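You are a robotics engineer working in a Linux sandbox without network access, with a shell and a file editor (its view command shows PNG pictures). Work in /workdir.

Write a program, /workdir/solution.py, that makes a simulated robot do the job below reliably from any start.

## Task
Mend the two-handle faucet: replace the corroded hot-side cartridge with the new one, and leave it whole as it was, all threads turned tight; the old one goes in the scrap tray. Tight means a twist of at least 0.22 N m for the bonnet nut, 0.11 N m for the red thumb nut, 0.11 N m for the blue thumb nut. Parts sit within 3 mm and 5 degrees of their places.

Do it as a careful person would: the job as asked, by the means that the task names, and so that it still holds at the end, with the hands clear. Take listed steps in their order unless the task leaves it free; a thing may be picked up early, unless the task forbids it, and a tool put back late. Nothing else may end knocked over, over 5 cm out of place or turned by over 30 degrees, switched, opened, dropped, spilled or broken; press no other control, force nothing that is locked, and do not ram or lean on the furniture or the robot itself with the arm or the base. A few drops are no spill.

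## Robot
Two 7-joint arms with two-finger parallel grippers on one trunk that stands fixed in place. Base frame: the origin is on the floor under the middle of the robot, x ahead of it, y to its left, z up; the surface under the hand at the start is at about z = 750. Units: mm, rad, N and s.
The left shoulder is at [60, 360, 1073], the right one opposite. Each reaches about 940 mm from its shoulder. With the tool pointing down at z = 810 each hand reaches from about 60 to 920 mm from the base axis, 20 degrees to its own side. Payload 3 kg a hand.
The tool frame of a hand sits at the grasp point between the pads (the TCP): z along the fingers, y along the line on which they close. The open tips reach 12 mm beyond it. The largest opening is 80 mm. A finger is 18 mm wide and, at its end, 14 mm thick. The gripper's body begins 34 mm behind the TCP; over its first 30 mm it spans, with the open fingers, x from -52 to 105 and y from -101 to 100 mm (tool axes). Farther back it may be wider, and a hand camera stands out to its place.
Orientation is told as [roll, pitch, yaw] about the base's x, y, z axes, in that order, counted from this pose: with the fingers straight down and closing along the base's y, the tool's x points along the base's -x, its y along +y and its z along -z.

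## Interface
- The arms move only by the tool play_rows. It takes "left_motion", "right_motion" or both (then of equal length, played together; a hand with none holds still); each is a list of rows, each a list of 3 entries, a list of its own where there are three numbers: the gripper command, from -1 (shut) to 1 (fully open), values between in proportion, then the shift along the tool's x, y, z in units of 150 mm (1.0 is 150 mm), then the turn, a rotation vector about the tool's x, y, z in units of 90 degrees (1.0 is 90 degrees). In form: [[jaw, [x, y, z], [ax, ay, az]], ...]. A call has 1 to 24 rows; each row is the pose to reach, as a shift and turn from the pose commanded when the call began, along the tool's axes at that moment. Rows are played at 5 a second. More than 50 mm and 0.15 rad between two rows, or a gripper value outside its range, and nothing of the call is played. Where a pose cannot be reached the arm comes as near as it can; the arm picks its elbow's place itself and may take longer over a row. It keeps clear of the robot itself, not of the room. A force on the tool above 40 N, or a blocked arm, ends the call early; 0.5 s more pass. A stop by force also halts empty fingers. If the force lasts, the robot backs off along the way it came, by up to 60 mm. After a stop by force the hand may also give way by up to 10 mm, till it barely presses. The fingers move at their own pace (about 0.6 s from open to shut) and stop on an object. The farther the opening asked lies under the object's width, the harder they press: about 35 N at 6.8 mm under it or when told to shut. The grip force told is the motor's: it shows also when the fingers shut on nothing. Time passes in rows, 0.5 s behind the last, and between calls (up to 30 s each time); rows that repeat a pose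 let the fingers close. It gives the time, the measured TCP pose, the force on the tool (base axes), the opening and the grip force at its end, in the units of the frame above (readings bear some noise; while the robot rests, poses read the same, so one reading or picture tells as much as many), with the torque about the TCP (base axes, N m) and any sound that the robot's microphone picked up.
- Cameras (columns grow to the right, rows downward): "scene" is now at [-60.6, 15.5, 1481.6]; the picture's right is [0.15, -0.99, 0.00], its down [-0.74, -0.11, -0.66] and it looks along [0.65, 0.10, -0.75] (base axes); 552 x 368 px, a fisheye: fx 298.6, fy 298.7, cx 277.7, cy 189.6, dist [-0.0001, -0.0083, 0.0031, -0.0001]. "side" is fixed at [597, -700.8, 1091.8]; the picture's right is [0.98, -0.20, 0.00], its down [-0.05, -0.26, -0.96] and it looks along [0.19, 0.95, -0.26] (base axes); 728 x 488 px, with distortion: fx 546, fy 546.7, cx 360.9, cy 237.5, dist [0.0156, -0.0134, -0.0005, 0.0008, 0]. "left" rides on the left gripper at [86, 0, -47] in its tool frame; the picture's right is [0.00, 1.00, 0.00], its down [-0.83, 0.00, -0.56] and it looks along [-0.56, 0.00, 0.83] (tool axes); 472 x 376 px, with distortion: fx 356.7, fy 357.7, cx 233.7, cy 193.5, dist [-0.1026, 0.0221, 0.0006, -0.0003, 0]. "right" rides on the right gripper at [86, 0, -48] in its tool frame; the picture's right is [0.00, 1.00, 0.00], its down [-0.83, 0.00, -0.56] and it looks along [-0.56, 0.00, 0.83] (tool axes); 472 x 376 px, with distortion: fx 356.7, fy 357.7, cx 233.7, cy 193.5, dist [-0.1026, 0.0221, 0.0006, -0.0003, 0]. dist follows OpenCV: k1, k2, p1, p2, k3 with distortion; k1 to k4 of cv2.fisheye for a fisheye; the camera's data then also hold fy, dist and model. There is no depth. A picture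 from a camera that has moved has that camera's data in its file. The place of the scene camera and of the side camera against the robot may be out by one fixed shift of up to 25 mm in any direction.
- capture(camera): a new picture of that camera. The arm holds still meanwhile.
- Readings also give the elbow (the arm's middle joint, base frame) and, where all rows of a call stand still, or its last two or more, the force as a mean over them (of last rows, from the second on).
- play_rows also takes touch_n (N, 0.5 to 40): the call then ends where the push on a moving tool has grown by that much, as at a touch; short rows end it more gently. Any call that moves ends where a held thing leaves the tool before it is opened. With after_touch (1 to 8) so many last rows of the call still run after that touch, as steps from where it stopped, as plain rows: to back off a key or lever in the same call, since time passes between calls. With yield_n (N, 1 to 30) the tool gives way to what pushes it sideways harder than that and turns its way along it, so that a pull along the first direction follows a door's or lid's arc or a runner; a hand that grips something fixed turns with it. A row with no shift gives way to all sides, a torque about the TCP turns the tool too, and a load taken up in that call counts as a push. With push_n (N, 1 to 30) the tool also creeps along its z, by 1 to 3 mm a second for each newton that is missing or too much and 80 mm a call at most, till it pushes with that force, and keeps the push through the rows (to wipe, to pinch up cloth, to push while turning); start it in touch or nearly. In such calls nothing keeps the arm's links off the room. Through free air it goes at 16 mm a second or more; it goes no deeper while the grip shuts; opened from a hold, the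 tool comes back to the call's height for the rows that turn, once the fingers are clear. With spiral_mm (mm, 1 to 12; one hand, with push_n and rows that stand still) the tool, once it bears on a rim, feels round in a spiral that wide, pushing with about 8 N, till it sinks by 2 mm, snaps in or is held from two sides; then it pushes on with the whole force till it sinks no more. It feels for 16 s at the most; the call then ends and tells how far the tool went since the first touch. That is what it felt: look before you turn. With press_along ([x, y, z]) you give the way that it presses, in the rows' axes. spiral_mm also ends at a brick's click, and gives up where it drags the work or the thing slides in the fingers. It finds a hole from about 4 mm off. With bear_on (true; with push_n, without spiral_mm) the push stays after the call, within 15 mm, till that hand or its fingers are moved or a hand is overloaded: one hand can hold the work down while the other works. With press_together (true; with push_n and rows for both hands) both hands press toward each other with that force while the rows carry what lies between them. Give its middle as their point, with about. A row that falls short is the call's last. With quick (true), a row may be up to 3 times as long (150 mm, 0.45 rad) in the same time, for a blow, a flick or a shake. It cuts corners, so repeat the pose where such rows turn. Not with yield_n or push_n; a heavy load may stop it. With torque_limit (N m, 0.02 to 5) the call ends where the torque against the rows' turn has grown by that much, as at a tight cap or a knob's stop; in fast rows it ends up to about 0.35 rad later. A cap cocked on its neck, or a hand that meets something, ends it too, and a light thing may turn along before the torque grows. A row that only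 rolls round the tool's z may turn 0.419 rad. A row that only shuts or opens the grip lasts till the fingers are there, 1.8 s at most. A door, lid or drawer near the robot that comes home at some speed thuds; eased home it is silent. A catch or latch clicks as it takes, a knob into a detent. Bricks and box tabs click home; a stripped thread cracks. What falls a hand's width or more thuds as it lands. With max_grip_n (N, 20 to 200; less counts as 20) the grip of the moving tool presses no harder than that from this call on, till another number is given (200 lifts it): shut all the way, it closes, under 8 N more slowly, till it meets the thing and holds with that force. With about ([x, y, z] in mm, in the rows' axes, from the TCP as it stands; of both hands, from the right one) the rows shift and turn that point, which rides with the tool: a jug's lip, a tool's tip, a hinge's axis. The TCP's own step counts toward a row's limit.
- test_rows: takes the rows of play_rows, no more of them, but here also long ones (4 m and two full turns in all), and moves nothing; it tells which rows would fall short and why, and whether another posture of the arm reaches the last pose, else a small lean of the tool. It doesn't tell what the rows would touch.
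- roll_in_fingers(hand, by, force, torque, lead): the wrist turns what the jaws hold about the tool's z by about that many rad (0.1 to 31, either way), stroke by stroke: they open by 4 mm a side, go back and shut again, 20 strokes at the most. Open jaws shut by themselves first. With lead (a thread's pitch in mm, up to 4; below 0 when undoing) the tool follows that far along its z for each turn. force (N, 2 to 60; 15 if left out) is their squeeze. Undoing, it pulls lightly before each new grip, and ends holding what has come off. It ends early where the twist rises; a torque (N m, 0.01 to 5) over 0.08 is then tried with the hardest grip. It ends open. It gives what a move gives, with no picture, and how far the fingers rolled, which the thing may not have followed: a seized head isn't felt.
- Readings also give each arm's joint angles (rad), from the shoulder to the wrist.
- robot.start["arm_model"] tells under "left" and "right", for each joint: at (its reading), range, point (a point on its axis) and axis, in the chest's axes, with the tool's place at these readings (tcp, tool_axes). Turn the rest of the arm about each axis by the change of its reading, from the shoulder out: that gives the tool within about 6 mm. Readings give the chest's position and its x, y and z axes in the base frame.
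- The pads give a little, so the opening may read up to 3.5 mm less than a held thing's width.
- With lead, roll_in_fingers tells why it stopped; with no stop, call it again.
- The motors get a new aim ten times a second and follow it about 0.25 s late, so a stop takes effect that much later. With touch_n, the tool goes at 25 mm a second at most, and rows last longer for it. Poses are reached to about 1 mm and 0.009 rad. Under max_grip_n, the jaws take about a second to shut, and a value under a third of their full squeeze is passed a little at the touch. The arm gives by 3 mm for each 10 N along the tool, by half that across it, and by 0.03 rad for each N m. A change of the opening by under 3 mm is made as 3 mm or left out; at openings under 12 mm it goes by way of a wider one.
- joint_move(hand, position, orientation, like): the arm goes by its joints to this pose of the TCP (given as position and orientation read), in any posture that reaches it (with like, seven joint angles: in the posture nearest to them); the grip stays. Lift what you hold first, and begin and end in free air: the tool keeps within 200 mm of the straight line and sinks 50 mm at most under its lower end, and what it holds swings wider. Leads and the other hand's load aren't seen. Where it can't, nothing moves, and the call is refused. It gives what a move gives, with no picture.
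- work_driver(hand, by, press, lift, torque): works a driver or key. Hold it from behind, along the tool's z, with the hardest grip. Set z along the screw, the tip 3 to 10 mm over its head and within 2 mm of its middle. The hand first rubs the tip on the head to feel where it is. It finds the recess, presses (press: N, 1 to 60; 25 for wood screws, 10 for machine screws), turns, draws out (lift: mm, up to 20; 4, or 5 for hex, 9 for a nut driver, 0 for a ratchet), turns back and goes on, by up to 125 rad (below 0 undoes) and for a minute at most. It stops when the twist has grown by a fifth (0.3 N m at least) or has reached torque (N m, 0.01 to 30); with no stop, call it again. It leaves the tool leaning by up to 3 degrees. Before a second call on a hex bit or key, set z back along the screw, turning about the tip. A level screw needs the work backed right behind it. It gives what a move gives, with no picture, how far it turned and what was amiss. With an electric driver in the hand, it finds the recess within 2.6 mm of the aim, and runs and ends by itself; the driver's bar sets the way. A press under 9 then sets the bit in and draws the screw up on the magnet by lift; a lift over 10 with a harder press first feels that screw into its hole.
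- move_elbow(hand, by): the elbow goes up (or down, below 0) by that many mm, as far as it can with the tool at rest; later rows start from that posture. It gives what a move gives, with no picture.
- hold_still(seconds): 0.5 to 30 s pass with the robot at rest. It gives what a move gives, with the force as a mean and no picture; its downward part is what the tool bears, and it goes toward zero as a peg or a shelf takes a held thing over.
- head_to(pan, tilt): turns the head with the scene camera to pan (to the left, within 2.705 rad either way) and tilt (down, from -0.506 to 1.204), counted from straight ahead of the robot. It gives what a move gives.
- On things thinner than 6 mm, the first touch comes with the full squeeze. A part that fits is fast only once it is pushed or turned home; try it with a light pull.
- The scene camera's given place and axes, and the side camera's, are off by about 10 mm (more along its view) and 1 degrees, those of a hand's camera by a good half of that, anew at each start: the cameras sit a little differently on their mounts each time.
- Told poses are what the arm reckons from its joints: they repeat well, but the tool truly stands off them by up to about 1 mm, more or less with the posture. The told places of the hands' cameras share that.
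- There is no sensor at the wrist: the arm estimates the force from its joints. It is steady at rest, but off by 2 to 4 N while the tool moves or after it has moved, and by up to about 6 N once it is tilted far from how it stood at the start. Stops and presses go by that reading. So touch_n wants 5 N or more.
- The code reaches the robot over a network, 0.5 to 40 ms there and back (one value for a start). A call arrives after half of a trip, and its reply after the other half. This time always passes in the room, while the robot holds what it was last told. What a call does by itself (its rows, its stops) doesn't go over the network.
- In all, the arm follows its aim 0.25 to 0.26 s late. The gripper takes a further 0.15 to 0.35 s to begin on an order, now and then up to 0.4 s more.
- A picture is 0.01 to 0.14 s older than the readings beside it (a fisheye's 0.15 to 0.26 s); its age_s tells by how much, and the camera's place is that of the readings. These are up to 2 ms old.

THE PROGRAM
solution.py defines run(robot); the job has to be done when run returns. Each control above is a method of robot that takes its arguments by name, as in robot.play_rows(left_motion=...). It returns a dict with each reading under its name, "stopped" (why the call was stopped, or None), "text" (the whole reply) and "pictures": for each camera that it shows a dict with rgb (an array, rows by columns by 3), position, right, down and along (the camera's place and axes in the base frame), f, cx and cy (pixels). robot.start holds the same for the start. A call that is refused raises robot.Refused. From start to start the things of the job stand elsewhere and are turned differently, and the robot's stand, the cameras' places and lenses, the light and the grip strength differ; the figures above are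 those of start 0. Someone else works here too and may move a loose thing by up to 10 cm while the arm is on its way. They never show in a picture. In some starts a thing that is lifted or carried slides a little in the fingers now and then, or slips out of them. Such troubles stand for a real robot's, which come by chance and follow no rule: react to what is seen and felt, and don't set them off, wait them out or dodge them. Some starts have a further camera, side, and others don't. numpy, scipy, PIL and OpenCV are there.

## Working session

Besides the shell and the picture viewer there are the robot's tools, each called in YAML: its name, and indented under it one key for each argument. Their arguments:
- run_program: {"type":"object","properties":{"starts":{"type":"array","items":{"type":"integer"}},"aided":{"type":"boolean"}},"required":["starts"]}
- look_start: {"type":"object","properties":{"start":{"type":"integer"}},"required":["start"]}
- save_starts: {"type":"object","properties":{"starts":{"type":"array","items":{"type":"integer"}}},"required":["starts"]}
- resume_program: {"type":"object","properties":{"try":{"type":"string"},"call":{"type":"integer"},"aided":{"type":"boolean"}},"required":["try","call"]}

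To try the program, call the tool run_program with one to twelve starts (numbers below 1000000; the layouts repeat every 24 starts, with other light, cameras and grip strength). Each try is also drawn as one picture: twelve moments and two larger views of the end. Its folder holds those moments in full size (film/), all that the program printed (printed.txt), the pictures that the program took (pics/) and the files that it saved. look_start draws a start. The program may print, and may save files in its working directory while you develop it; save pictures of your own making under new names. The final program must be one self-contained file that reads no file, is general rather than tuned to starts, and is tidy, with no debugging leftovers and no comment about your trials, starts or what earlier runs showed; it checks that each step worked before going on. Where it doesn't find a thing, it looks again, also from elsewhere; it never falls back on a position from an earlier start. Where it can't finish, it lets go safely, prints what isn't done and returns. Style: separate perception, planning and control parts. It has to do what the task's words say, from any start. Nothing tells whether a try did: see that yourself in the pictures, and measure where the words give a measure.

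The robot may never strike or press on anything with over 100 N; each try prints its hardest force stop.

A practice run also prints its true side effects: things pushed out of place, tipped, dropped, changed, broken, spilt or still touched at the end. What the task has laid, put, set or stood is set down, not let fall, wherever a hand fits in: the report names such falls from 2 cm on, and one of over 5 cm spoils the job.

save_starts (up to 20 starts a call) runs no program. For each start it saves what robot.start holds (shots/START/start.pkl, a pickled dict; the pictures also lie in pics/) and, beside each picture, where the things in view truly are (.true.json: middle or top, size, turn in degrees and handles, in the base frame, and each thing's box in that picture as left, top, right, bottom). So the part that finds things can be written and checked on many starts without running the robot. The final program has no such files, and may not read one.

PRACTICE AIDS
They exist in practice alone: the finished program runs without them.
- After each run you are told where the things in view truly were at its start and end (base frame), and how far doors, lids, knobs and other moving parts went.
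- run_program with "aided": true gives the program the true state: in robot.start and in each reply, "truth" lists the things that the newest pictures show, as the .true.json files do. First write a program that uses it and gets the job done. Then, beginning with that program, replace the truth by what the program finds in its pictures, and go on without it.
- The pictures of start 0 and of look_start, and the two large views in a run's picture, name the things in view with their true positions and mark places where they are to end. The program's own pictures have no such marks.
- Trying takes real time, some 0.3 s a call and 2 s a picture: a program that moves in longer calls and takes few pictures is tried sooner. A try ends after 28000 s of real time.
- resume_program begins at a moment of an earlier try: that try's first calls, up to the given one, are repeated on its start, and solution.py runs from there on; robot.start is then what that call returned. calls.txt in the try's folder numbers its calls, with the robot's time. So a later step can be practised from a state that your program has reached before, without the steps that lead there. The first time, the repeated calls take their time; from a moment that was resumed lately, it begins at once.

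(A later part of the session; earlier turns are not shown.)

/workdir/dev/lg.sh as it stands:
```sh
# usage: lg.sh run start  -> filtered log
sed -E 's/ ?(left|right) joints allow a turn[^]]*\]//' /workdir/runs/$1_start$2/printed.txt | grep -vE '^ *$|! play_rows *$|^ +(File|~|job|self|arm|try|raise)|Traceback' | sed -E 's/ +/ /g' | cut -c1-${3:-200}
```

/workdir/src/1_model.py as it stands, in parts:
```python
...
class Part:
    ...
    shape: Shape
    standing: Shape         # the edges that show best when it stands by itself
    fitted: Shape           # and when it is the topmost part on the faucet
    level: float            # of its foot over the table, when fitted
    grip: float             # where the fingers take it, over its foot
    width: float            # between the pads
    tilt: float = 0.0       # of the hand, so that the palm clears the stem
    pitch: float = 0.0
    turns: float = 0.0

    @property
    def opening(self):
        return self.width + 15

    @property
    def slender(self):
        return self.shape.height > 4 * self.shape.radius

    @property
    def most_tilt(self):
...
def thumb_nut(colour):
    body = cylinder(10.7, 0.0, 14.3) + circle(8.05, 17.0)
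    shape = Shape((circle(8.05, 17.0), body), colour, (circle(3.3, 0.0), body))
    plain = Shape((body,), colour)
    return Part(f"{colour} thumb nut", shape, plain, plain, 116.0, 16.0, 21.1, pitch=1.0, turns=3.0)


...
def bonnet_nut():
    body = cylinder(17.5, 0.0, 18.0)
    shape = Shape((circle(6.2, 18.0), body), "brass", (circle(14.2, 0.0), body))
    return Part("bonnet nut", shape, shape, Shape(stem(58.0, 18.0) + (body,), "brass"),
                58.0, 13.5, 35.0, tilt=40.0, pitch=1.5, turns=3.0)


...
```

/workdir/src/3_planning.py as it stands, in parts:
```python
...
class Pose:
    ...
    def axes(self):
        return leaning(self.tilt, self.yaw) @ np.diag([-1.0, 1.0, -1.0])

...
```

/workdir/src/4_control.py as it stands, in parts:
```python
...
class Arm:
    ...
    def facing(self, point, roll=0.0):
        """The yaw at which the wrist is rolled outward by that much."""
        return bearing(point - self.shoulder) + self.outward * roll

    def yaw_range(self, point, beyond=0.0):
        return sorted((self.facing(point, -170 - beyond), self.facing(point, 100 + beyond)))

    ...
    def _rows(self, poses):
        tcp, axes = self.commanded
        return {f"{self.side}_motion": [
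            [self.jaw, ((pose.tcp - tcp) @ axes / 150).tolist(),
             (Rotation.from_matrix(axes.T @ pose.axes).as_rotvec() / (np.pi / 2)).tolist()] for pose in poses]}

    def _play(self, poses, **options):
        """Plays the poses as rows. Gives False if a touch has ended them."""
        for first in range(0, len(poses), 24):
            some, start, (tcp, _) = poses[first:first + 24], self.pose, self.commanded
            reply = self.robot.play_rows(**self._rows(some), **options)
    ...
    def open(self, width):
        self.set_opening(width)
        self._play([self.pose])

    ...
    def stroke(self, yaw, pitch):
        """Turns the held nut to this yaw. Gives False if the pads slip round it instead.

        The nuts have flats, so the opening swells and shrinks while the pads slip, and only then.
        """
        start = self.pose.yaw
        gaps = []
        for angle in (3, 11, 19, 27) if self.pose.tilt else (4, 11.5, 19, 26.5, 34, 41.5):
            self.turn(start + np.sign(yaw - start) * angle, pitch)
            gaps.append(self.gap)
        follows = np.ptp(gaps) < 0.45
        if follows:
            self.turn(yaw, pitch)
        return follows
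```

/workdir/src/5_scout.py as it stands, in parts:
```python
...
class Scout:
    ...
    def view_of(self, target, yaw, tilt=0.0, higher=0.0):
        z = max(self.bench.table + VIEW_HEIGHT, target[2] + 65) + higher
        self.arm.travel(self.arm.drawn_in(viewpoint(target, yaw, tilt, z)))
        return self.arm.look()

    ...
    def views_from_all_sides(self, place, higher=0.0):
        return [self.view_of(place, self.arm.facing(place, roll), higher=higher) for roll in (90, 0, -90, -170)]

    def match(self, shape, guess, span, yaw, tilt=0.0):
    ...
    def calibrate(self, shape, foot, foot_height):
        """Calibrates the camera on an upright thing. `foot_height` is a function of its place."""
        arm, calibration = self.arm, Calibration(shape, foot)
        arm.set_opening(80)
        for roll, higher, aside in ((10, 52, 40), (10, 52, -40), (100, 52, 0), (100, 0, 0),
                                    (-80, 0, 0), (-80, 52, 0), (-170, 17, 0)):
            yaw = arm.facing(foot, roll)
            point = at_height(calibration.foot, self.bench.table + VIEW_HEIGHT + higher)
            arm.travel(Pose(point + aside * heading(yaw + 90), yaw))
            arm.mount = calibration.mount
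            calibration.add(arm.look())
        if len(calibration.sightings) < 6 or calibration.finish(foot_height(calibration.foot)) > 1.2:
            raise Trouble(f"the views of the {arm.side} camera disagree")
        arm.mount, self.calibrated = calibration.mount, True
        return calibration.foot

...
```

```bash
cd /workdir; ls runs | tail -30; cat dev/exp5.py; for d in runs/021_*; do echo $d; grep -vE '^ *$' $d/printed.txt | cut -c1-330 | head -40; done
```

```text
015_start28
015_start29
015_start30
015_start31
015_start32
015_start33
015_start34
015_start35
016_start3
017_start35
018_start35
019_start36
019_start46
020_start37
020_start38
020_start39
020_start40
020_start41
020_start42
020_start43
020_start44
020_start45
020_start46
020_start53
020_start59
021_start42
021_start43
021_start45
021_start46
021_start59

# ---- experiment: postures and gap traces ----
def _exp_steps(self):
    _S['job'] = self
    f, arm, bench = self.left, self.left.arm, self.bench
    rng = np.random.default_rng(int(abs(self.robot.start['left_position'][0] * 1000)))
    def joints(): return np.round(_S['last']['left_joint angles'], 2).tolist()
    def trace(part, yaw, to, force, label):
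        f.regrip(part, yaw, force); g = []
        for a in np.arange(3.75, 61, 3.75):
            arm.turn(yaw + np.sign(to) * a, 0.0); g.append(arm.gap)
        _log('TRACE', label, g)
    def main():
        self.find_faucet()
        _S['hush'] = True
        f.grip_fitted(RED_NUT, 0.0)
        trace(RED_NUT, 0.0, -1, LIGHT_GRIP, 'light slip')
        trace(RED_NUT, 10.0, -1, FIRM_GRIP, 'firm slip')
        trace(RED_NUT, -50.0, 1, FULL_GRIP, 'full undo')
        trace(RED_NUT, -43.0, 1, LIGHT_GRIP, 'light follow')
        trace(RED_NUT, 17.0, -1, LIGHT_GRIP, 'light follow back')
        arm.let_go(); arm.set_opening(50)
        for k in range(5):
            place = np.array([637.0, bench.hot[1] + 238, 750]) if k == 0 else bench.place(rng.uniform(-150, 340), rng.uniform(-40, 200))
            arm.travel(Pose(at_height(place, 892.0), 90.0, 40.0)) if k == 0 else None
            _log('PLACE', place, joints())
            for higher in (50, 0):
                for roll in (90, 0, -90, -170):
                    t = _S['t']
                    try: arm.travel(arm.drawn_in(viewpoint(place, arm.facing(place, roll), 0.0, bench.table + VIEW_HEIGHT + higher)))
                    except Trouble as e: _log('trouble', e)
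                    _log('  roll', roll, f"dt={_S['t']-t:.1f}", arm.tcp, joints(), np.array(_S['last']['left_elbow']))
            pose = Grasp.for_work(BONNET, at_height(place, 750), 90.0).pose
            poses = bench.route(arm.pose, pose, None, arm.drawn_in)
            _log('  TEST', self.robot.test_rows(**arm._rows(poses[::len(poses) // 23 + 1] + [pose]))['text'][:600])
    return [('exp', main)]
Job.steps = _exp_steps
ATTEMPTS = 3
runs/021_start42
   0.0 #0    T blue thum(773,-42,874 y-90 t0) two-handl(730,60,816 y-90 t0) new cartr(769,304,790 y27 t0) trim cove(773,162,818 y-90 t0) faucet ha(773,162,852 y-90 t0) trim cove(773,-42,818 y-90 t0) faucet ha(773,-42,852 y-90 t0) red thumb(773,162,874 y-90 t0) scrap tra(740,-180,761 y-90 t0) spares di(769,304,757 y-63 t0)
   2.4 #1    best_match  S1red [763.9 163.6 866. ] 8 -> ([768.6 163.3 866. ],0.81) p0
   2.4 #1    best_match  S2 [768.6 163.3 839. ] 3 -> ([769.1 163.4 839. ],0.71) p0
   5.8 #3    best_match  S1red [768.6 163.3 866. ] 30 -> ([775.4 163.9 866. ],0.90) p1
   7.5 #5    best_match  S1red [775.4 163.9 866. ] 30 -> ([776.8 162.  866. ],0.94) p2
  10.8 #7    best_match  S1red [778.3 162.6 866. ] 30 -> ([773.4 167.7 866. ],0.97) p3
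  12.2 #9    best_match  S1red [773.3 162.7 866. ] 10 -> ([773.3 164.4 866. ],0.96) p4
  14.6 #11    best_match  S1red [773.2 162.7 866. ] 10 -> ([774.  164.5 866. ],0.91) p5
  15.9 #13    best_match  S1red [773.5 163.1 866. ] 10 -> ([773.3 162.2 866. ],0.95) p6
  17.9 #15    best_match  S1red [773.4 162.9 866. ] 10 -> ([772.6 161.9 866. ],0.95) p7
  25.3 #21    feel_top L [773.3 162.6 866. ] -> 882.85 
  25.3 #21    finish  865.85 -> 0.49 mount=[-2.4 -4.1 -4.6] [-0.6  0.7 -0.8] foot=[773.4 162.8 865.9]
  30.4 #23    best_match  S1blue [773.5 -38.8 865.9] 8 -> ([773.9 -39.  865.9],0.86) p8
  30.4 #23    best_match  S2 [773.9 -39.  838.9] 3 -> ([773.9 -39.1 838.9],0.76) p8
  30.4 #23    best_match  S1blue [707.  195.2 865.9] 8 -> ([711.6 203.  865.9],0.23) p8
  30.4 #23    best_match  S2 [711.6 203.  838.9] 3 -> ([711.6 203.  838.9],0.11) p8
  30.4 #23    best_match  S1blue [995.9 104.5 865.9] 8 -> ([999.1 104.2 865.9],0.56) p8
  30.4 #23    best_match  S2 [999.1 104.2 838.9] 3 -> ([998.6 104.3 838.9],0.28) p8
  32.8 #25    best_match  S1red [773.4 162.8 865.9] 8 -> ([771.9 162.5 865.9],0.93) p9
  35.8 #27    sink L 865.85 -> 0.05 pt=[772.3 162.8 865.9] e=[0.4 0.3 0. ] gap=36.0 F=[ 0.3 -0.2  1.4]
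  37.1 #28    close_on L G(red thumb nut,P[771.9 162.5 865.9]y0t0,w21/36) 30.00 -> None pt=[771.9 161.7 865.9] e=[ 0.4 -0.8  0.6] gap=21.2 F=[ 3.3 -2.9 -1. ] off=[ 0.4  0.  16.6]
  52.9 #47 TRACE light slip [21.6, 21.2, 21.2, 20.8, 20.8, 20.8, 20.8, 20.8, 20.8, 20.8, 21.2, 21.2, 21.2, 21.2, 21.2, 21.2]
  68.6 #66 TRACE firm slip [20.8, 20.8, 20.8, 20.8, 21.2, 21.2, 21.2, 21.2, 20.8, 20.8, 20.8, 20.8, 20.8, 20.8, 20.8, 20.8]
  83.2 #85 TRACE full undo [20.8, 20.8, 20.4, 20.4, 20.4, 20.4, 20.4, 20.4, 20.4, 20.4, 20.4, 20.4, 20.4, 20.4, 20.4, 20.4]
  98.4 #104 TRACE light follow [20.8, 20.8, 20.8, 20.8, 20.8, 20.8, 20.8, 20.8, 20.8, 20.8, 20.8, 20.8, 20.8, 20.8, 20.8, 20.8]
 113.4 #123 TRACE light follow back [20.8, 20.8, 20.8, 20.8, 20.8, 20.8, 20.8, 20.8, 20.8, 20.8, 20.8, 20.8, 20.8, 20.8, 20.8, 20.8]
 120.3 #126 PLACE [637.  400.5 750. ] [-0.18, 0.45, -0.07, 1.96, 0.82, 1.1, 0.8]
 122.3 #127   roll 90 dt=2.0 [644.7 282.4 959.4] [0.3, 0.26, -0.18, 2.04, 0.06, 0.86, 1.74] [ 216.9  326.1 1358.1]
 125.5 #128   roll 0 dt=3.2 [519.1 392.3 959.6] [0.08, -0.1, -0.15, 2.5, -0.01, 0.73, 0.0] [ 112.1  368.1 1395. ]
 128.6 #129   roll -90 dt=3.1 [628.2 518.4 959.7] [-0.17, 0.26, -0.11, 2.04, 0.04, 0.85, -1.8] [ 216.   396.1 1357.9]
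 131.4 #130   roll -170 dt=2.8 [752.2 429.5 960.3] [-0.24, 0.56, 0.17, 1.56, -0.11, 1.02, -2.94] [ 294.   402.9 1297. ]
 139.3 #132   roll 90 dt=7.9 [643.2 322.7 908.7] [0.62, 0.38, -0.58, 2.08, 0.3, 0.76, 1.51] [ 234.   290.1 1340. ]
 142.4 #133   roll 0 dt=3.1 [558.9 395.1 909.8] [0.37, 0.13, -0.43, 2.39, 0.09, 0.64, -0.07] [ 179.2  350.9 1377. ]
 145.6 #134   roll -90 dt=3.2 [631.5 479.2 909.3] [0.06, 0.33, -0.28, 2.09, 0.13, 0.74, -1.79] [ 238.9  371.  1346.3]
 148.4 #135   roll -170 dt=2.8 [713.6 419.5 910.4] [-0.07, 0.51, -0.02, 1.78, 0.01, 0.85, -2.99] [ 284.8  378.  1308.9]
 148.4 #136   TEST left hand would fall short: row 13, 14, 15, 16, 17, 18, 19, 20, 21 (row 13: joint 2, 7 at its end (1 is at the shoulder); short by 1.0 mm and 1.693 rad; another posture of the arm reaches the last pose)
 148.4 #136 PLACE [720.9  91.5 749.9] [-0.07, 0.51, -0.02, 1.78, 0.01, 0.85, -2.99]
 155.8 #138   roll 90 dt=7.4 [676.6 -17.5 960. ] [0.99, 0.74, -0.6, 1.4, 0.43, 1.13, 1.52] [ 244.  166. 1260.]
 159.0 #139   roll 0 dt=3.2 [611.5 135.5 960.6] [0.77, 0.29, -0.4, 2.02, 0.15, 0.86, -0.11] [ 199.   270.1 1354.9]
 162.1 #140   roll -90 dt=3.1 [765.3 201.  959.2] [0.33, 0.66, -0.14, 1.4, 0.09, 1.09, -1.79] [ 308.   288.1 1273.2]
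runs/021_start43
   0.0 #0    T blue thum(773,-92,874 y-90 t0) two-handl(730,10,816 y-90 t0) new cartr(756,235,790 y3 t0) trim cove(773,112,818 y-90 t0) faucet ha(773,112,852 y-90 t0) trim cove(773,-92,818 y-90 t0) faucet ha(773,-92,852 y-90 t0) red thumb(773,112,874 y-90 t0) spares di(756,235,757 y-87 t0) scrap tra(740,-230,761 y-90 t0)
   1.9 #1    best_match  S1red [770.6 114.7 866. ] 8 -> ([770.4 114.8 866. ],0.88) p0
   1.9 #1    best_match  S2 [770.4 114.8 839. ] 3 -> ([770.5 114.9 839. ],0.82) p0
   4.9 #3    best_match  S1red [770.4 114.8 866. ] 30 -> ([771.2 113.3 866. ],0.93) p1
   6.4 #5    best_match  S1red [771.2 113.3 866. ] 30 -> ([772.1 114.3 866. ],0.93) p2
   9.7 #7    best_match  S1red [770.4 113.9 866. ] 30 -> ([770.4 109.9 866. ],0.96) p3
  11.1 #9    best_match  S1red [772.3 111.9 866. ] 10 -> ([772.7 112.1 866. ],0.94) p4
  13.4 #11    best_match  S1red [772.3 111.9 866. ] 10 -> ([772.2 112.6 866. ],0.91) p5
  14.7 #13    best_match  S1red [772.3 112.2 866. ] 10 -> ([772.3 112.3 866. ],0.95) p6
  16.7 #15    best_match  S1red [772.3 112.2 866. ] 10 -> ([772.5 111.9 866. ],0.96) p7
  24.1 #21    feel_top L [772.3 112.1 866. ] -> 882.20 
  24.1 #21    finish  865.20 -> 0.26 mount=[-1.   0.5  3.3] [ 0.  -0.2 -0.4] foot=[772.3 112.1 865.2]
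  29.3 #23    best_match  S1blue [716.3 136.1 865.2] 8 -> ([723.2 137.9 865.2],0.15) p8
  29.3 #23    best_match  S2 [723.2 137.9 838.2] 3 -> ([725.5 137.3 838.2],0.14) p8
  29.3 #23    best_match  S1blue [772.7 -91.  865.2] 8 -> ([772.6 -90.4 865.2],0.89) p8
  29.3 #23    best_match  S2 [772.6 -90.4 838.2] 3 -> ([772.6 -90.6 838.2],0.80) p8
  29.3 #23    best_match  S1blue [1000.9   53.7  865.2] 8 -> ([1007.9   52.8  865.2],0.44) p8
  29.3 #23    best_match  S2 [1007.9   52.8  838.2] 3 -> ([1007.7   53.5  838.2],0.22) p8
  31.7 #25    best_match  S1red [772.3 112.1 865.2] 8 -> ([772.1 112.2 865.2],0.93) p9
  34.6 #27    sink L 865.20 -> 0.20 pt=[772.6 112.2 865.4] e=[ 0.5 -0.   0.2] gap=35.9 F=[-1.1 -0.5 -0.7]
  35.8 #28    close_on L G(red thumb nut,P[772.1 112.2 865.2]y0t0,w21/36) 30.00 -> None pt=[772.1 111.7 865.2] e=[ 0.4 -0.5  0.2] gap=21.2 F=[-1.1 -1.   1.2] off=[ 0.4  0.  16.2]
  51.0 #47 TRACE light slip [21.4, 21.2, 21.0, 21.0, 20.8, 20.8, 20.8, 20.8, 20.8, 21.0, 21.0, 21.2, 21.4, 21.4, 21.4, 21.2]
  66.1 #66 TRACE firm slip [20.8, 20.8, 21.0, 21.0, 21.2, 21.2, 21.2, 21.0, 21.0, 20.8, 20.8, 20.6, 20.6, 20.8, 20.8, 21.0]
  80.5 #85 TRACE full undo [20.8, 20.6, 20.6, 20.6, 20.6, 20.6, 20.6, 20.6, 20.6, 20.6, 20.6, 20.6, 20.6, 20.6, 20.6, 20.6]
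  95.6 #104 TRACE light follow [21.0, 21.0, 21.0, 21.0, 21.0, 21.0, 21.0, 21.0, 21.0, 21.0, 21.0, 21.0, 21.0, 21.0, 21.0, 21.0]
 109.9 #123 TRACE light follow back [21.0, 21.0, 21.0, 21.0, 21.0, 21.0, 21.0, 21.0, 21.0, 21.0, 21.0, 21.0, 21.0, 21.0, 21.0, 21.0]
 116.2 #126 PLACE [637.  350.2 750. ] [-0.16, 0.43, 0.01, 2.01, 0.84, 1.03, 0.85]
 118.3 #127   roll 90 dt=2.1 [635.1 232.6 958.9] [0.32, 0.25, -0.1, 2.04, 0.04, 0.84, 1.75] [ 213.1  319.  1358.1]
 121.4 #128   roll 0 dt=3.1 [519.  351.9 958.5] [0.09, -0.09, -0.07, 2.5, -0.0, 0.74, 0.0] [ 113.   361.  1395.2]
 124.5 #129   roll -90 dt=3.1 [638.6 467.6 959. ] [-0.15, 0.25, -0.04, 2.05, 0.02, 0.84, -1.79] [ 216.  386. 1359.]
 127.3 #130   roll -170 dt=2.8 [753.6 369.  959.3] [-0.2, 0.56, 0.23, 1.57, -0.14, 1.02, -2.92] [ 296.1  388.9 1297. ]
 135.2 #132   roll 90 dt=7.9 [635.7 271.4 908.8] [0.66, 0.36, -0.52, 2.09, 0.26, 0.74, 1.53] [ 227.   283.2 1343. ]
 138.4 #133   roll 0 dt=3.2 [559.1 352.  909.2] [0.4, 0.12, -0.38, 2.4, 0.08, 0.63, -0.06] [ 177.  344. 1377.]
 141.5 #134   roll -90 dt=3.1 [637.8 428.1 909.1] [0.11, 0.32, -0.23, 2.09, 0.1, 0.73, -1.78] [ 238.   358.9 1347. ]
 144.4 #135   roll -170 dt=2.9 [714.2 362.4 908.4] [-0.05, 0.5, 0.05, 1.8, -0.04, 0.84, -2.96] [ 285.   367.1 1309.9]
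 144.4 #136   TEST left hand would fall short: row 13, 14, 15, 16, 17, 18, 19, 20, 21, 22 (row 13: joint 2, 7 at its end (1 is at the shoulder); short by 1.0 mm and 1.728 rad; another posture of the arm reaches the last pose)
 144.4 #136 PLACE [642.8 203.8 749.2] [-0.05, 0.5, 0.05, 1.8, -0.04, 0.84, -2.96]
 151.9 #138   roll 90 dt=7.5 [612.3  89.7 958.9] [1.02, 0.39, -0.61, 1.93, 0.27, 0.9, 1.59] [ 195.  230. 1340.]
 155.0 #139   roll 0 dt=3.1 [528.9 233.9 959. ] [0.76, -0.03, -0.5, 2.41, -0.02, 0.75, 0.0] [ 134.   344.1 1391. ]
 158.2 #140   roll -90 dt=3.2 [673.5 317.6 958.9] [0.42, 0.35, -0.38, 1.93, 0.16, 0.89, -1.87] [ 236.   313.9 1343.9]
runs/021_start45
   0.0 #0    T blue thum(773,-92,874 y-90 t0) two-handl(730,10,816 y-90 t0) new cartr(765,255,790 y-12 t0) trim cove(773,112,818 y-90 t0) faucet ha(773,112,852 y-90 t0) trim cove(773,-92,818 y-90 t0) faucet ha(773,-92,852 y-90 t0) red thumb(773,112,874 y-90 t0) scrap tra(740,-230,761 y-90 t0)
   2.3 #1    best_match  S1red [ 686.6 -211.8  866. ] 8 -> ([ 694.4 -208.8  866. ],0.13) p0
   2.3 #1    best_match  S2 [ 694.4 -208.8  839. ] 3 -> ([ 689.8 -212.8  839. ],0.15) p0
   2.3 #1    best_match  S1red [760.9  98.1 866. ] 8 -> ([764.  104.7 866. ],0.34) p0
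   2.3 #1    best_match  S2 [764.  104.7 839. ] 3 -> ([764.6 105.  839. ],0.45) p0
   7.0 #3    T spares di(765,255,757 y-102 t0)
   7.0 #3    best_match  S1red [772.7 107.6 866. ] 8 -> ([773.2 108.5 866. ],0.88) p1
   7.0 #3    best_match  S2 [773.2 108.5 839. ] 3 -> ([773.1 108.6 839. ],0.77) p1
  10.6 #5    best_match  S1red [773.2 108.5 866. ] 30 -> ([774.  107.2 866. ],0.94) p2
  12.9 #7    best_match  S1red [774.  107.2 866. ] 30 -> ([773.9 108.1 866. ],0.94) p3
  16.2 #9    best_match  S1red [773.1 107.8 866. ] 30 -> ([776.1 112.6 866. ],0.97) p4
  17.7 #11    best_match  S1red [772.2 111.7 866. ] 10 -> ([772.2 112.  866. ],0.95) p5
  20.1 #13    best_match  S1red [772.2 111.7 866. ] 10 -> ([772.2 111.7 866. ],0.86) p6
  22.2 #15    best_match  S1red [772.2 111.7 866. ] 10 -> ([772.4 111.5 866. ],0.95) p7
  24.2 #17    best_match  S1red [772.2 111.7 866. ] 10 -> ([771.9 111.6 866. ],0.96) p8
  31.6 #23    feel_top L [772.2 111.6 866. ] -> 882.80 
  31.6 #23    finish  865.80 -> 0.19 mount=[ 3.6 -2.7  0.3] [-0.2 -0.   0.1] foot=[772.2 111.7 865.8]
  36.6 #25    best_match  S1blue [771.3 -90.5 865.8] 8 -> ([771.2 -90.5 865.8],0.89) p9
  36.6 #25    best_match  S2 [771.2 -90.5 838.8] 3 -> ([771.2 -90.7 838.8],0.77) p9
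  38.8 #27    best_match  S1red [772.2 111.7 865.8] 8 -> ([772.  111.5 865.8],0.93) p10
  41.8 #29    sink L 865.80 -> -1.30 pt=[771.7 110.5 864.5] e=[-0.3 -1.  -1.3] gap=35.9 F=[-2.   0.9  2. ]
  43.0 #30    close_on L G(red thumb nut,P[772.  111.5 865.8]y0t0,w21/36) 30.00 -> None pt=[772.  111.2 865.8] e=[-0.4 -0.3 -1.4] gap=21.5 F=[-0.4 -1.2  1.3] off=[-0.4  0.  14.6]
  58.8 #49 TRACE light slip [21.5, 21.5, 21.5, 21.1, 21.1, 20.7, 20.7, 20.7, 20.7, 21.1, 21.1, 21.5, 21.5, 21.5, 21.5, 21.5]
  74.2 #68 TRACE firm slip [20.7, 20.7, 20.7, 21.1, 21.1, 21.1, 21.5, 21.1, 21.1, 21.1, 20.7, 20.7, 20.7, 20.7, 20.7, 20.7]
  89.3 #87 TRACE full undo [20.7, 20.7, 20.7, 20.7, 20.7, 20.7, 20.7, 20.7, 20.7, 20.7, 20.7, 20.7, 20.7, 20.7, 20.7, 20.7]
 105.0 #106 TRACE light follow [20.7, 20.7, 20.7, 20.7, 20.7, 20.7, 20.7, 20.7, 20.7, 20.7, 20.7, 20.7, 20.7, 20.7, 20.7, 20.7]
 120.1 #125 TRACE light follow back [20.7, 20.7, 20.7, 20.7, 20.7, 20.7, 20.7, 20.7, 20.7, 20.7, 20.7, 20.7, 20.7, 20.7, 20.7, 20.7]
 127.3 #128 PLACE [637.  349.5 750. ] [-0.56, 0.46, 0.44, 2.03, 0.65, 0.92, 0.95]
 129.3 #129   roll 90 dt=2.0 [634.6 231.  959.4] [-0.05, 0.26, 0.28, 2.05, -0.1, 0.85, 1.84] [ 218.   345.  1358.2]
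 132.5 #130   roll 0 dt=3.2 [518.6 351.2 960.4] [-0.29, -0.1, 0.31, 2.5, 0.05, 0.74, -0.04] [ 111.   349.  1395.1]
 135.7 #131   roll -90 dt=3.2 [638.4 467.5 959.4] [-0.55, 0.27, 0.38, 2.04, -0.13, 0.86, -1.68] [ 210.9  417.1 1356.9]
 138.4 #132   roll -170 dt=2.7 [753.5 368.3 959. ] [-0.48, 0.64, 0.59, 1.56, -0.39, 1.06, -2.78] [ 297.  432. 1286.]
 146.3 #134   roll 90 dt=7.9 [635.2 271.4 909.3] [0.27, 0.32, -0.12, 2.1, 0.06, 0.73, 1.67] [ 233.1  322.  1346.9]
 149.5 #135   roll 0 dt=3.2 [558.9 351.1 910. ] [0.02, 0.11, 0.0, 2.4, 0.01, 0.63, -0.01] [ 177.1  357.9 1377.9]
 152.6 #136   roll -90 dt=3.1 [638.8 428.1 910.4] [-0.23, 0.32, 0.12, 2.09, -0.06, 0.74, -1.67] [ 234.9  391.  1347.1]
 155.4 #137   roll -170 dt=2.8 [714.5 361.9 910.1] [-0.32, 0.53, 0.36, 1.79, -0.24, 0.87, -2.84] [ 285.   405.  1306.1]
 155.4 #138   TEST left hand would fall short: row 13, 14, 15, 16, 17, 18, 19, 20, 21, 22 (row 13: joint 2, 7 at its end (1 is at the shoulder); short by 1.0 mm and 1.728 rad; another posture of the arm reaches the last pose)
 155.4 #138 PLACE [714.3 -59.4 749.8] [-0.32, 0.53, 0.36, 1.79, -0.24, 0.87, -2.84]
 162.6 #140   roll 90 dt=7.2 [ 650.8 -158.1  960. ] [0.81, 0.96, -0.18, 0.88, 0.15, 1.31, 1.67] [ 282.   149.1 1186.9]
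 165.7 #141   roll 0 dt=3.1 [615.1   4.8 959.7] [0.51, 0.44, 0.07, 1.75, -0.03, 0.95, 0.01] [ 240.9  252.9 1323. ]
runs/021_start46
   0.0 #0    T blue thum(773,-142,874 y-90 t0) two-handl(730,-40,816 y-90 t0) new cartr(766,205,790 y-1 t0) trim cove(773,62,818 y-90 t0) faucet ha(773,62,852 y-90 t0) trim cove(773,-142,818 y-90 t0) faucet ha(773,-142,852 y-90 t0) red thumb(773,62,874 y-90 t0) spares di(766,205,757 y-91 t0) scrap tra(740,-280,761 y-90 t0)
   2.0 #1    best_match  S1red [765.   65.4 866. ] 8 -> ([765.5  66.  866. ],0.90) p0
   2.0 #1    best_match  S2 [765.5  66.  839. ] 3 -> ([765.7  65.9 839. ],0.78) p0
   4.6 #3    best_match  S1red [765.5  66.  866. ] 30 -> ([768.9  67.  866. ],0.94) p1
   6.3 #5    best_match  S1red [768.9  67.  866. ] 30 -> ([768.3  67.  866. ],0.94) p2
   9.6 #7    best_match  S1red [768.8  67.1 866. ] 30 -> ([767.2  57.1 866. ],0.97) p3
  11.0 #9    best_match  S1red [773.   61.3 866. ] 10 -> ([773.7  61.7 866. ],0.95) p4
  13.4 #11    best_match  S1red [773.   61.3 866. ] 10 -> ([774.1  62.1 866. ],0.91) p5
  14.7 #13    best_match  S1red [773.5  61.6 866. ] 10 -> ([773.8  61.6 866. ],0.95) p6
  16.7 #15    best_match  S1red [773.5  61.6 866. ] 10 -> ([773.3  61.5 866. ],0.95) p7
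  24.3 #21    feel_top L [773.5  61.5 866. ] -> 882.85 
  24.3 #21    finish  865.85 -> 0.38 mount=[-4.5  3.5  3.2] [-0.5 -0.   0.1] foot=[773.5  61.6 865.9]
  29.3 #23    best_match  S1blue [ 772.9 -141.5  865.9] 8 -> ([ 773.4 -142.   865.9],0.87) p8
  29.3 #23    best_match  S2 [ 773.4 -142.   838.9] 3 -> ([ 773.3 -142.1  838.9],0.77) p8
  29.3 #23    best_match  S1blue [1033.9   -3.   865.9] 8 -> ([1044.8   -3.9  865.9],0.37) p8
  29.3 #23    best_match  S2 [1044.8   -3.9  838.9] 3 -> ([1044.5   -3.7  838.9],0.18) p8
  31.6 #25    best_match  S1red [773.5  61.6 865.9] 8 -> ([773.2  61.6 865.9],0.94) p9
  34.5 #27    sink L 865.85 -> -0.65 pt=[773.4  61.6 865.2] e=[ 0.2 -0.  -0.7] gap=36.0 F=[0.8 0.8 1.6]
  35.8 #28    close_on L G(red thumb nut,P[773.2  61.6 865.9]y0t0,w21/36) 30.00 -> None pt=[773.2  61.4 865.9] e=[ 0.2 -0.2 -0.2] gap=21.3 F=[-0.2  2.   1.3] off=[ 0.2  0.  15.8]
  50.4 #47 TRACE light slip [21.3, 21.3, 21.3, 21.3, 21.0, 20.6, 20.6, 20.6, 20.6, 20.6, 21.0, 21.3, 21.3, 21.3, 21.3, 21.3]
  66.5 #66 TRACE firm slip [20.6, 20.6, 21.0, 21.0, 21.0, 21.3, 21.3, 21.3, 21.3, 21.0, 21.0, 20.6, 20.6, 20.6, 21.0, 21.0]
  81.0 #85 TRACE full undo [20.6, 20.6, 20.6, 20.6, 20.6, 20.6, 20.6, 20.6, 20.6, 20.6, 20.6, 20.6, 20.6, 20.6, 20.6, 20.6]
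  96.1 #104 TRACE light follow [21.3, 21.3, 21.3, 21.3, 21.3, 21.3, 21.3, 21.3, 21.3, 21.3, 21.3, 21.3, 21.3, 21.3, 21.3, 21.3]
 111.2 #123 TRACE light follow back [21.3, 21.3, 21.3, 21.3, 21.3, 21.3, 21.3, 21.3, 21.3, 21.3, 21.3, 21.3, 21.3, 21.3, 21.3, 21.3]
 118.5 #126 PLACE [637.  299.6 750. ] [-0.05, 0.41, -0.01, 2.04, 0.9, 0.97, 0.88]
 120.5 #127   roll 90 dt=2.0 [624.8 182.2 960.3] [0.42, 0.26, -0.12, 2.03, 0.04, 0.85, 1.74] [ 209.9  303.1 1357.1]
 123.7 #128   roll 0 dt=3.2 [518.6 311.3 959.6] [0.19, -0.09, -0.09, 2.49, -0.0, 0.74, 0.0] [ 114.1  357.1 1395. ]
 126.8 #129   roll -90 dt=3.1 [649.3 416.9 960. ] [-0.05, 0.26, -0.05, 2.02, 0.01, 0.86, -1.78] [ 221.  372. 1357.]
 129.6 #130   roll -170 dt=2.8 [754.7 308.3 959.9] [-0.11, 0.57, 0.23, 1.56, -0.14, 1.03, -2.92] [ 299.   368.1 1295.1]
 137.6 #132   roll 90 dt=8.0 [628.9 221.1 910.3] [0.74, 0.37, -0.51, 2.08, 0.26, 0.76, 1.53] [ 220.8  268.  1342. ]
 140.7 #133   roll 0 dt=3.1 [559.  308.1 909.7] [0.48, 0.13, -0.37, 2.39, 0.08, 0.63, -0.06] [ 176.9  333.  1377. ]
 143.8 #134   roll -90 dt=3.1 [645.  377.6 909.4] [0.18, 0.34, -0.22, 2.08, 0.11, 0.75, -1.78] [ 240.2  344.7 1345.1]
 146.6 #135   roll -170 dt=2.8 [715.7 305.5 910. ] [0.06, 0.51, 0.03, 1.78, -0.02, 0.86, -2.97] [ 287.1  344.9 1308. ]
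 146.6 #136   TEST left hand would fall short: row 13, 14, 15, 16, 17, 18, 19, 20, 21, 22 (row 13: joint 2, 7 at its end (1 is at the shoulder); short by 2.0 mm and 1.658 rad; another posture of the arm reaches the last pose)
 146.6 #136 PLACE [675.    3.2 749.9] [0.06, 0.51, 0.03, 1.78, -0.02, 0.86, -2.97]
 154.1 #138   roll 90 dt=7.5 [615.2 -99.5 959. ] [1.1, 0.72, -0.56, 1.41, 0.4, 1.12, 1.53] [ 217.  146. 1264.]
 157.2 #139   roll 0 dt=3.1 [573.   62.5 959.4] [0.87, 0.28, -0.36, 2.02, 0.13, 0.86, -0.09] [ 185.9  256.1 1355.2]
 160.3 #140   roll -90 dt=3.1 [734.3 105.3 960. ] [0.44, 0.65, -0.11, 1.42, 0.07, 1.08, -1.78] [ 294.9  257.9 1275.9]
 163.1 #141   roll -170 dt=2.8 [748.5 -16.3 959.5] [0.43, 0.95, 0.14, 0.89, -0.12, 1.3, -2.95] [ 332.   223.1 1190. ]
 171.0 #143   roll 90 dt=7.9 [635.7 -65.1 909.6] [1.1, 0.8, -0.62, 1.46, 0.5, 1.05, 1.42] [ 226.   138.  1246.1]
runs/021_start59
   0.0 #0    T blue thum(773,58,874 y-90 t0) two-handl(730,160,816 y-90 t0) new cartr(758,413,790 y-32 t0) trim cove(773,262,818 y-90 t0) faucet ha(773,262,852 y-90 t0) trim cove(773,58,818 y-90 t0) faucet ha(773,58,852 y-90 t0) red thumb(773,262,874 y-90 t0) scrap tra(740,-80,761 y-90 t0)
   2.8 #1    best_match  S1red [658.1  81.7 866. ] 8 -> ([670.   77.7 866. ],0.31) p0
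   2.8 #1    best_match  S2 [670.   77.7 839. ] 3 -> ([671.1  77.3 839. ],0.21) p0
   2.8 #1    best_match  S1red [768.2 264.6 866. ] 8 -> ([773.6 263.1 866. ],0.81) p0
   2.8 #1    best_match  S2 [773.6 263.1 839. ] 3 -> ([773.6 263.  839. ],0.74) p0
   6.5 #3    T spares di(758,413,757 y-122 t0)
   6.5 #3    best_match  S1red [773.6 263.1 866. ] 30 -> ([772.6 262.9 866. ],0.92) p1
   8.0 #5    best_match  S1red [772.6 262.9 866. ] 30 -> ([771.7 262.9 866. ],0.92) p2
  11.2 #7    best_match  S1red [772.1 263.  866. ] 30 -> ([769.4 260.1 866. ],0.96) p3
  12.5 #9    best_match  S1red [772.2 260.2 866. ] 10 -> ([772.4 260.2 866. ],0.94) p4
  14.9 #11    best_match  S1red [772.2 260.2 866. ] 10 -> ([772.3 258.6 866. ],0.90) p5
  16.1 #13    best_match  S1red [772.2 259.7 866. ] 10 -> ([771.8 259.7 866. ],0.94) p6
  18.1 #15    best_match  S1red [772.2 259.8 866. ] 10 -> ([771.9 260.2 866. ],0.94) p7
  25.3 #21    feel_top L [772.1 259.9 866. ] -> 882.45 
  25.3 #21    finish  865.45 -> 0.53 mount=[-1.5 -3.6 -1. ] [-1.1 -0.5  0.5] foot=[772.2 259.8 865.5]
  30.2 #23    best_match  S1blue [773.8  54.5 865.5] 8 -> ([773.9  54.8 865.5],0.89) p8
  30.2 #23    best_match  S2 [773.9  54.8 838.5] 3 -> ([774.   54.7 838.5],0.83) p8
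  32.8 #25    best_match  S1red [772.2 259.8 865.5] 8 -> ([771.7 259.  865.5],0.92) p9
  35.7 #27    sink L 865.45 -> -0.35 pt=[772.4 259.2 865.1] e=[ 0.7  0.2 -0.3] gap=36.0 F=[-1.1  0.  -1.2]
  37.0 #28    close_on L G(red thumb nut,P[771.7 259.  865.5]y0t0,w21/36) 30.00 -> None pt=[771.7 260.8 865.5] e=[ 1.   1.8 -0.2] gap=21.2 F=[ 2.8  1.9 -1.3] off=[ 1.   0.  15.8]
  52.7 #47 TRACE light slip [21.4, 21.4, 21.2, 21.2, 20.8, 20.8, 20.6, 20.6, 20.6, 20.8, 21.0, 21.2, 21.2, 21.4, 21.4, 21.4]
  67.3 #66 TRACE firm slip [20.6, 20.8, 20.8, 20.8, 21.0, 21.2, 21.2, 21.2, 21.2, 21.0, 20.8, 20.6, 20.6, 20.6, 20.6, 20.8]
  81.5 #85 TRACE full undo [20.6, 20.4, 20.4, 20.4, 20.4, 20.4, 20.4, 20.4, 20.4, 20.4, 20.4, 20.4, 20.4, 20.4, 20.4, 20.4]
  96.6 #104 TRACE light follow [21.0, 21.0, 21.0, 21.0, 21.0, 21.0, 21.0, 21.0, 21.0, 21.0, 21.0, 21.0, 21.0, 21.0, 21.0, 21.0]
 110.6 #123 TRACE light follow back [20.8, 20.8, 20.8, 20.8, 20.8, 20.8, 20.8, 20.8, 20.8, 20.8, 20.8, 20.8, 20.8, 20.8, 20.8, 20.8]
 117.3 #126 PLACE [637. 497. 750.] [-0.32, 0.54, -0.1, 1.82, 0.74, 1.23, 0.75]
 119.2 #127   roll 90 dt=1.9 [664.4 383.  959.8] [0.2, 0.3, -0.25, 1.98, 0.09, 0.87, 1.7] [ 231.   347.  1351.1]
 122.5 #128   roll 0 dt=3.3 [522.3 470.5 959. ] [-0.04, -0.05, -0.19, 2.45, -0.02, 0.75, 0.01] [ 124.  378. 1393.]
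 125.6 #129   roll -90 dt=3.1 [609.8 611.6 959.7] [-0.32, 0.3, -0.12, 1.98, 0.04, 0.87, -1.8] [ 218.9  422.8 1350.9]
 128.5 #130   roll -170 dt=2.9 [745.9 543.6 959.4] [-0.39, 0.61, 0.16, 1.48, -0.11, 1.06, -2.94] [ 295.1  442.1 1285.1]
 136.3 #132   roll 90 dt=7.8 [654.3 421.4 909.6] [0.49, 0.43, -0.62, 2.03, 0.35, 0.78, 1.47] [ 252.9  312.1 1332.2]
 139.6 #133   roll 0 dt=3.3 [561.1 478.8 909.7] [0.23, 0.17, -0.46, 2.34, 0.12, 0.65, -0.09] [ 191.   366.8 1371.8]
 142.8 #134   roll -90 dt=3.2 [619.1 573.2 909.8] [-0.13, 0.37, -0.24, 2.03, 0.12, 0.76, -1.78] [ 243.9  404.1 1338.9]
 145.5 #135   roll -170 dt=2.7 [709.2 528.3 909.9] [-0.26, 0.55, 0.01, 1.72, -0.01, 0.87, -2.98] [ 286.9  420.  1299.9]
 145.5 #136   TEST left hand would fall short: row 13, 14, 15, 16, 17, 18, 19, 20, 21 (row 13: joint 2, 7 at its end (1 is at the shoulder); short by 1.0 mm and 1.728 rad; another posture of the arm reaches the last pose)
 145.5 #136 PLACE [648.  365.7 749.5] [-0.26, 0.55, 0.01, 1.72, -0.01, 0.87, -2.98]
 152.9 #138   roll 90 dt=7.4 [649.6 247.3 959.3] [0.83, 0.36, -0.69, 1.99, 0.29, 0.89, 1.58] [ 213.  268. 1346.]
 156.1 #139   roll 0 dt=3.2 [530.  364.6 959.1] [0.6, -0.08, -0.61, 2.47, -0.07, 0.74, 0.05] [ 121.9  374.9 1393.1]
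 159.2 #140   roll -90 dt=3.1 [646.7 483.9 959.4] [0.25, 0.32, -0.49, 1.99, 0.19, 0.88, -1.9] [ 232.1  355.  1349.9]
 161.9 #141   roll -170 dt=2.7 [764.9 388.3 959.5] [0.09, 0.6, -0.17, 1.51, 0.11, 1.04, -3.06] [ 305.   350.8 1288. ]
```

```bash
cd /workdir; rm -rf src_020; cp -r src src_020; python3 - <<'E'
import re
def sub(f,a,b):
    s=open(f).read(); assert s.count(a)==1,(f,a,s.count(a)); open(f,'w').write(s.replace(a,b))
f='src/4_control.py'
sub(f,'''        The nuts have flats, so the opening swells and shrinks while the pads slip, and only then.
        """
        start = self.pose.yaw
        gaps = []
        for angle in (3, 11, 19, 27) if self.pose.tilt else (4, 11.5, 19, 26.5, 34, 41.5):
            self.turn(start + np.sign(yaw - start) * angle, pitch)
            gaps.append(self.gap)
        follows = np.ptp(gaps) < 0.45
''','''        While the pads slip from one flat of the nut to the next, the opening swells and shrinks.
        """
        start = self.pose.yaw
        gaps = []
        for angle in np.arange(4.0, 5.0 + 360 / self.held.part.flats, 7.5):
            self.turn(start + np.sign(yaw - start) * angle, pitch)
            gaps.append(self.gap)
        follows = min(np.diff(gaps).max(), -np.diff(gaps).min()) < 0.05
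''')
sub(f,'''        return sorted((self.facing(point, -170 - beyond), self.facing(point, 100 + beyond)))''',
'''        return sorted((self.facing(point, -160 - beyond), self.facing(point, 100 + beyond)))''')
sub(f,'''        tcp, axes = self.commanded
        return {f"{self.side}_motion": [
            [self.jaw, ((pose.tcp - tcp) @ axes / 150).tolist(),
             (Rotation.from_matrix(axes.T @ pose.axes).as_rotvec() / (np.pi / 2)).tolist()] for pose in poses]}
''','''        tcp, axes = self.commanded
        rows, turn = [], np.zeros(3)
        for pose in poses:
            short_way = Rotation.from_matrix(axes.T @ pose.axes).as_rotvec() / (np.pi / 2)
            wraps = np.linalg.norm(short_way - turn) > 2
            turn = short_way * (1 - 4 / np.linalg.norm(short_way)) if wraps else short_way
            rows.append([self.jaw, ((pose.tcp - tcp) @ axes / 150).tolist(), turn.tolist()])
        return {f"{self.side}_motion": rows}
''')
f='src/1_model.py'
sub(f,'''    turns: float = 0.0

''','''    turns: float = 0.0
    flats: int = 0

''')
sub(f,"pitch=1.0, turns=3.0)","pitch=1.0, turns=3.0, flats=8)")
sub(f,"pitch=1.5, turns=3.0)","pitch=1.5, turns=3.0, flats=12)")
f='src/5_scout.py'
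sub(f,'''        return [self.view_of(place, self.arm.facing(place, roll), higher=higher) for roll in (90, 0, -90, -170)]
''','''        yaws = [self.arm.facing(place, roll) for roll in (100, 10, -75, -160)]
        yaws.sort(reverse=bool(self.arm.pose.yaw > np.mean(yaws)))
        return [self.view_of(place, yaw, higher=higher) for yaw in yaws]
''')
sub(f,"(-80, 0, 0), (-80, 52, 0), (-170, 17, 0)):","(-80, 0, 0), (-80, 52, 0), (-160, 17, 0)):")
E
grep -n "yaw_range\|stroke_range" src/*.py; bash dev/lg.sh 020 43 220 | grep -nE "While|STEP|X |search|set_down" | head -50
```

```text
src/4_control.py:60:    def yaw_range(self, point, beyond=0.0):
src/6_fitter.py:32:        grasps = self.bench.work_grasps(part, lie.foot, *arm.yaw_range(lie.foot)) if lie.stands else ()
src/6_fitter.py:37:        grasps = self.bench.any_grasps(part, *arm.yaw_range(self.bench.lies[part].middle, beyond=10))
src/6_fitter.py:96:    def stroke_range(self, part):
src/6_fitter.py:99:        return self.arm.yaw_range(self.bench.seat(part))
src/6_fitter.py:111:        low, high = self.stroke_range(part)
src/6_fitter.py:128:        low, high = self.stroke_range(part)
src/6_fitter.py:143:        yaw = np.mean(self.stroke_range(part))
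src/6_fitter.py:180:            self.grip_fitted(part, self.stroke_range(part)[0] if part is RED_NUT else bench.work_yaw(part))
src/6_fitter.py:196:        yaw = self.stroke_range(part)[1] if part is RED_NUT else bench.work_yaw(part)
src/7_job.py:64:        fitter.grip_fitted(BLUE_NUT, np.mean(fitter.stroke_range(BLUE_NUT)) + 30)
2: 0.0 #0 STEP find the faucet rt=0
20: 29.3 #23 STEP find the new cartridge rt=79
28: 42.0 #37 STEP take off the red thumb nut rt=119
44: 106.2 #74 set_down L -> None P[637.2 150.2 890. ]y0t0
46: 107.3 #78 STEP take off the handle rt=413
56: 128.2 #90 set_down L -> None P[637. 220.3 885.1]y0t0
58: 129.3 #94 STEP take off the trim cover rt=486
67: 154.9 #106 set_down L -> None P[636.8 290.3 884. ]y90t40
69: 155.9 #110 STEP take off the bonnet nut rt=572
100: 308.0 #201 set_down L -> None P[637.3 350.4 892.3]y90t40
103: 347.5 #218 search L bonnet nut -> Lie[636.7 350.3 759.5]l1b120 
106: 358.8 #259 X set_down Trouble there is no place for the bonnet nut
107:While trying to take off the bonnet nut: there is no place for the bonnet nut.
108: 358.8 #280 X set_down Trouble there is no place for the bonnet nut
109:While trying to take off the bonnet nut: there is no place for the bonnet nut.
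110: 358.8 #301 X set_down Trouble there is no place for the bonnet nut
111:While trying to take off the bonnet nut: there is no place for the bonnet nut.
112: 358.8 #322 X set_down Trouble there is no place for the bonnet nut
113:While trying to take off the bonnet nut: there is no place for the bonnet nut.
114: 358.8 #343 X set_down Trouble there is no place for the bonnet nut
115:While trying to take off the bonnet nut: there is no place for the bonnet nut.
116: 358.8 #364 X set_down Trouble there is no place for the bonnet nut
117:While trying to take off the bonnet nut: there is no place for the bonnet nut.
118: 358.8 #385 X set_down Trouble there is no place for the bonnet nut
119:While trying to take the hands away: there is no place for the bonnet nut.
120: 358.8 #406 X set_down Trouble there is no place for the bonnet nut
121:While trying to take the hands away: there is no place for the bonnet nut.
122: 358.8 #427 X set_down Trouble there is no place for the bonnet nut
123:While trying to take the hands away: there is no place for the bonnet nut.
124: 358.8 #448 X set_down Trouble there is no place for the bonnet nut
125:While trying to take the hands away: there is no place for the bonnet nut.
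126: 358.8 #469 X set_down Trouble there is no place for the bonnet nut
127:While trying to take the hands away: there is no place for the bonnet nut.
128: 358.8 #490 X set_down Trouble there is no place for the bonnet nut
129:While trying to take the hands away: there is no place for the bonnet nut.
```

save_starts:
  starts: [60,61,62,63,64,65,66,67,68,69,70,71]

```text
shots/60: start.pkl, pics/000_scene.true.json, pics/000_right.true.json, pics/000_left.true.json, pics/000_side.true.json
shots/61: start.pkl, pics/000_scene.true.json, pics/000_right.true.json, pics/000_left.true.json, pics/000_side.true.json
shots/62: start.pkl, pics/000_scene.true.json, pics/000_right.true.json, pics/000_left.true.json, pics/000_side.true.json
shots/63: start.pkl, pics/000_scene.true.json, pics/000_right.true.json, pics/000_left.true.json, pics/000_side.true.json
shots/64: start.pkl, pics/000_scene.true.json, pics/000_right.true.json, pics/000_left.true.json, pics/000_side.true.json
shots/65: start.pkl, pics/000_scene.true.json, pics/000_right.true.json, pics/000_left.true.json, pics/000_side.true.json
shots/66: start.pkl, pics/000_scene.true.json, pics/000_right.true.json, pics/000_left.true.json, pics/000_side.true.json
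shots/67: start.pkl, pics/000_scene.true.json, pics/000_right.true.json, pics/000_left.true.json, pics/000_side.true.json
shots/68: start.pkl, pics/000_scene.true.json, pics/000_right.true.json, pics/000_left.true.json, pics/000_side.true.json
shots/69: start.pkl, pics/000_scene.true.json, pics/000_right.true.json, pics/000_left.true.json, pics/000_side.true.json
shots/70: start.pkl, pics/000_scene.true.json, pics/000_right.true.json, pics/000_left.true.json, pics/000_side.true.json
shots/71: start.pkl, pics/000_scene.true.json, pics/000_right.true.json, pics/000_left.true.json, pics/000_side.true.json
```

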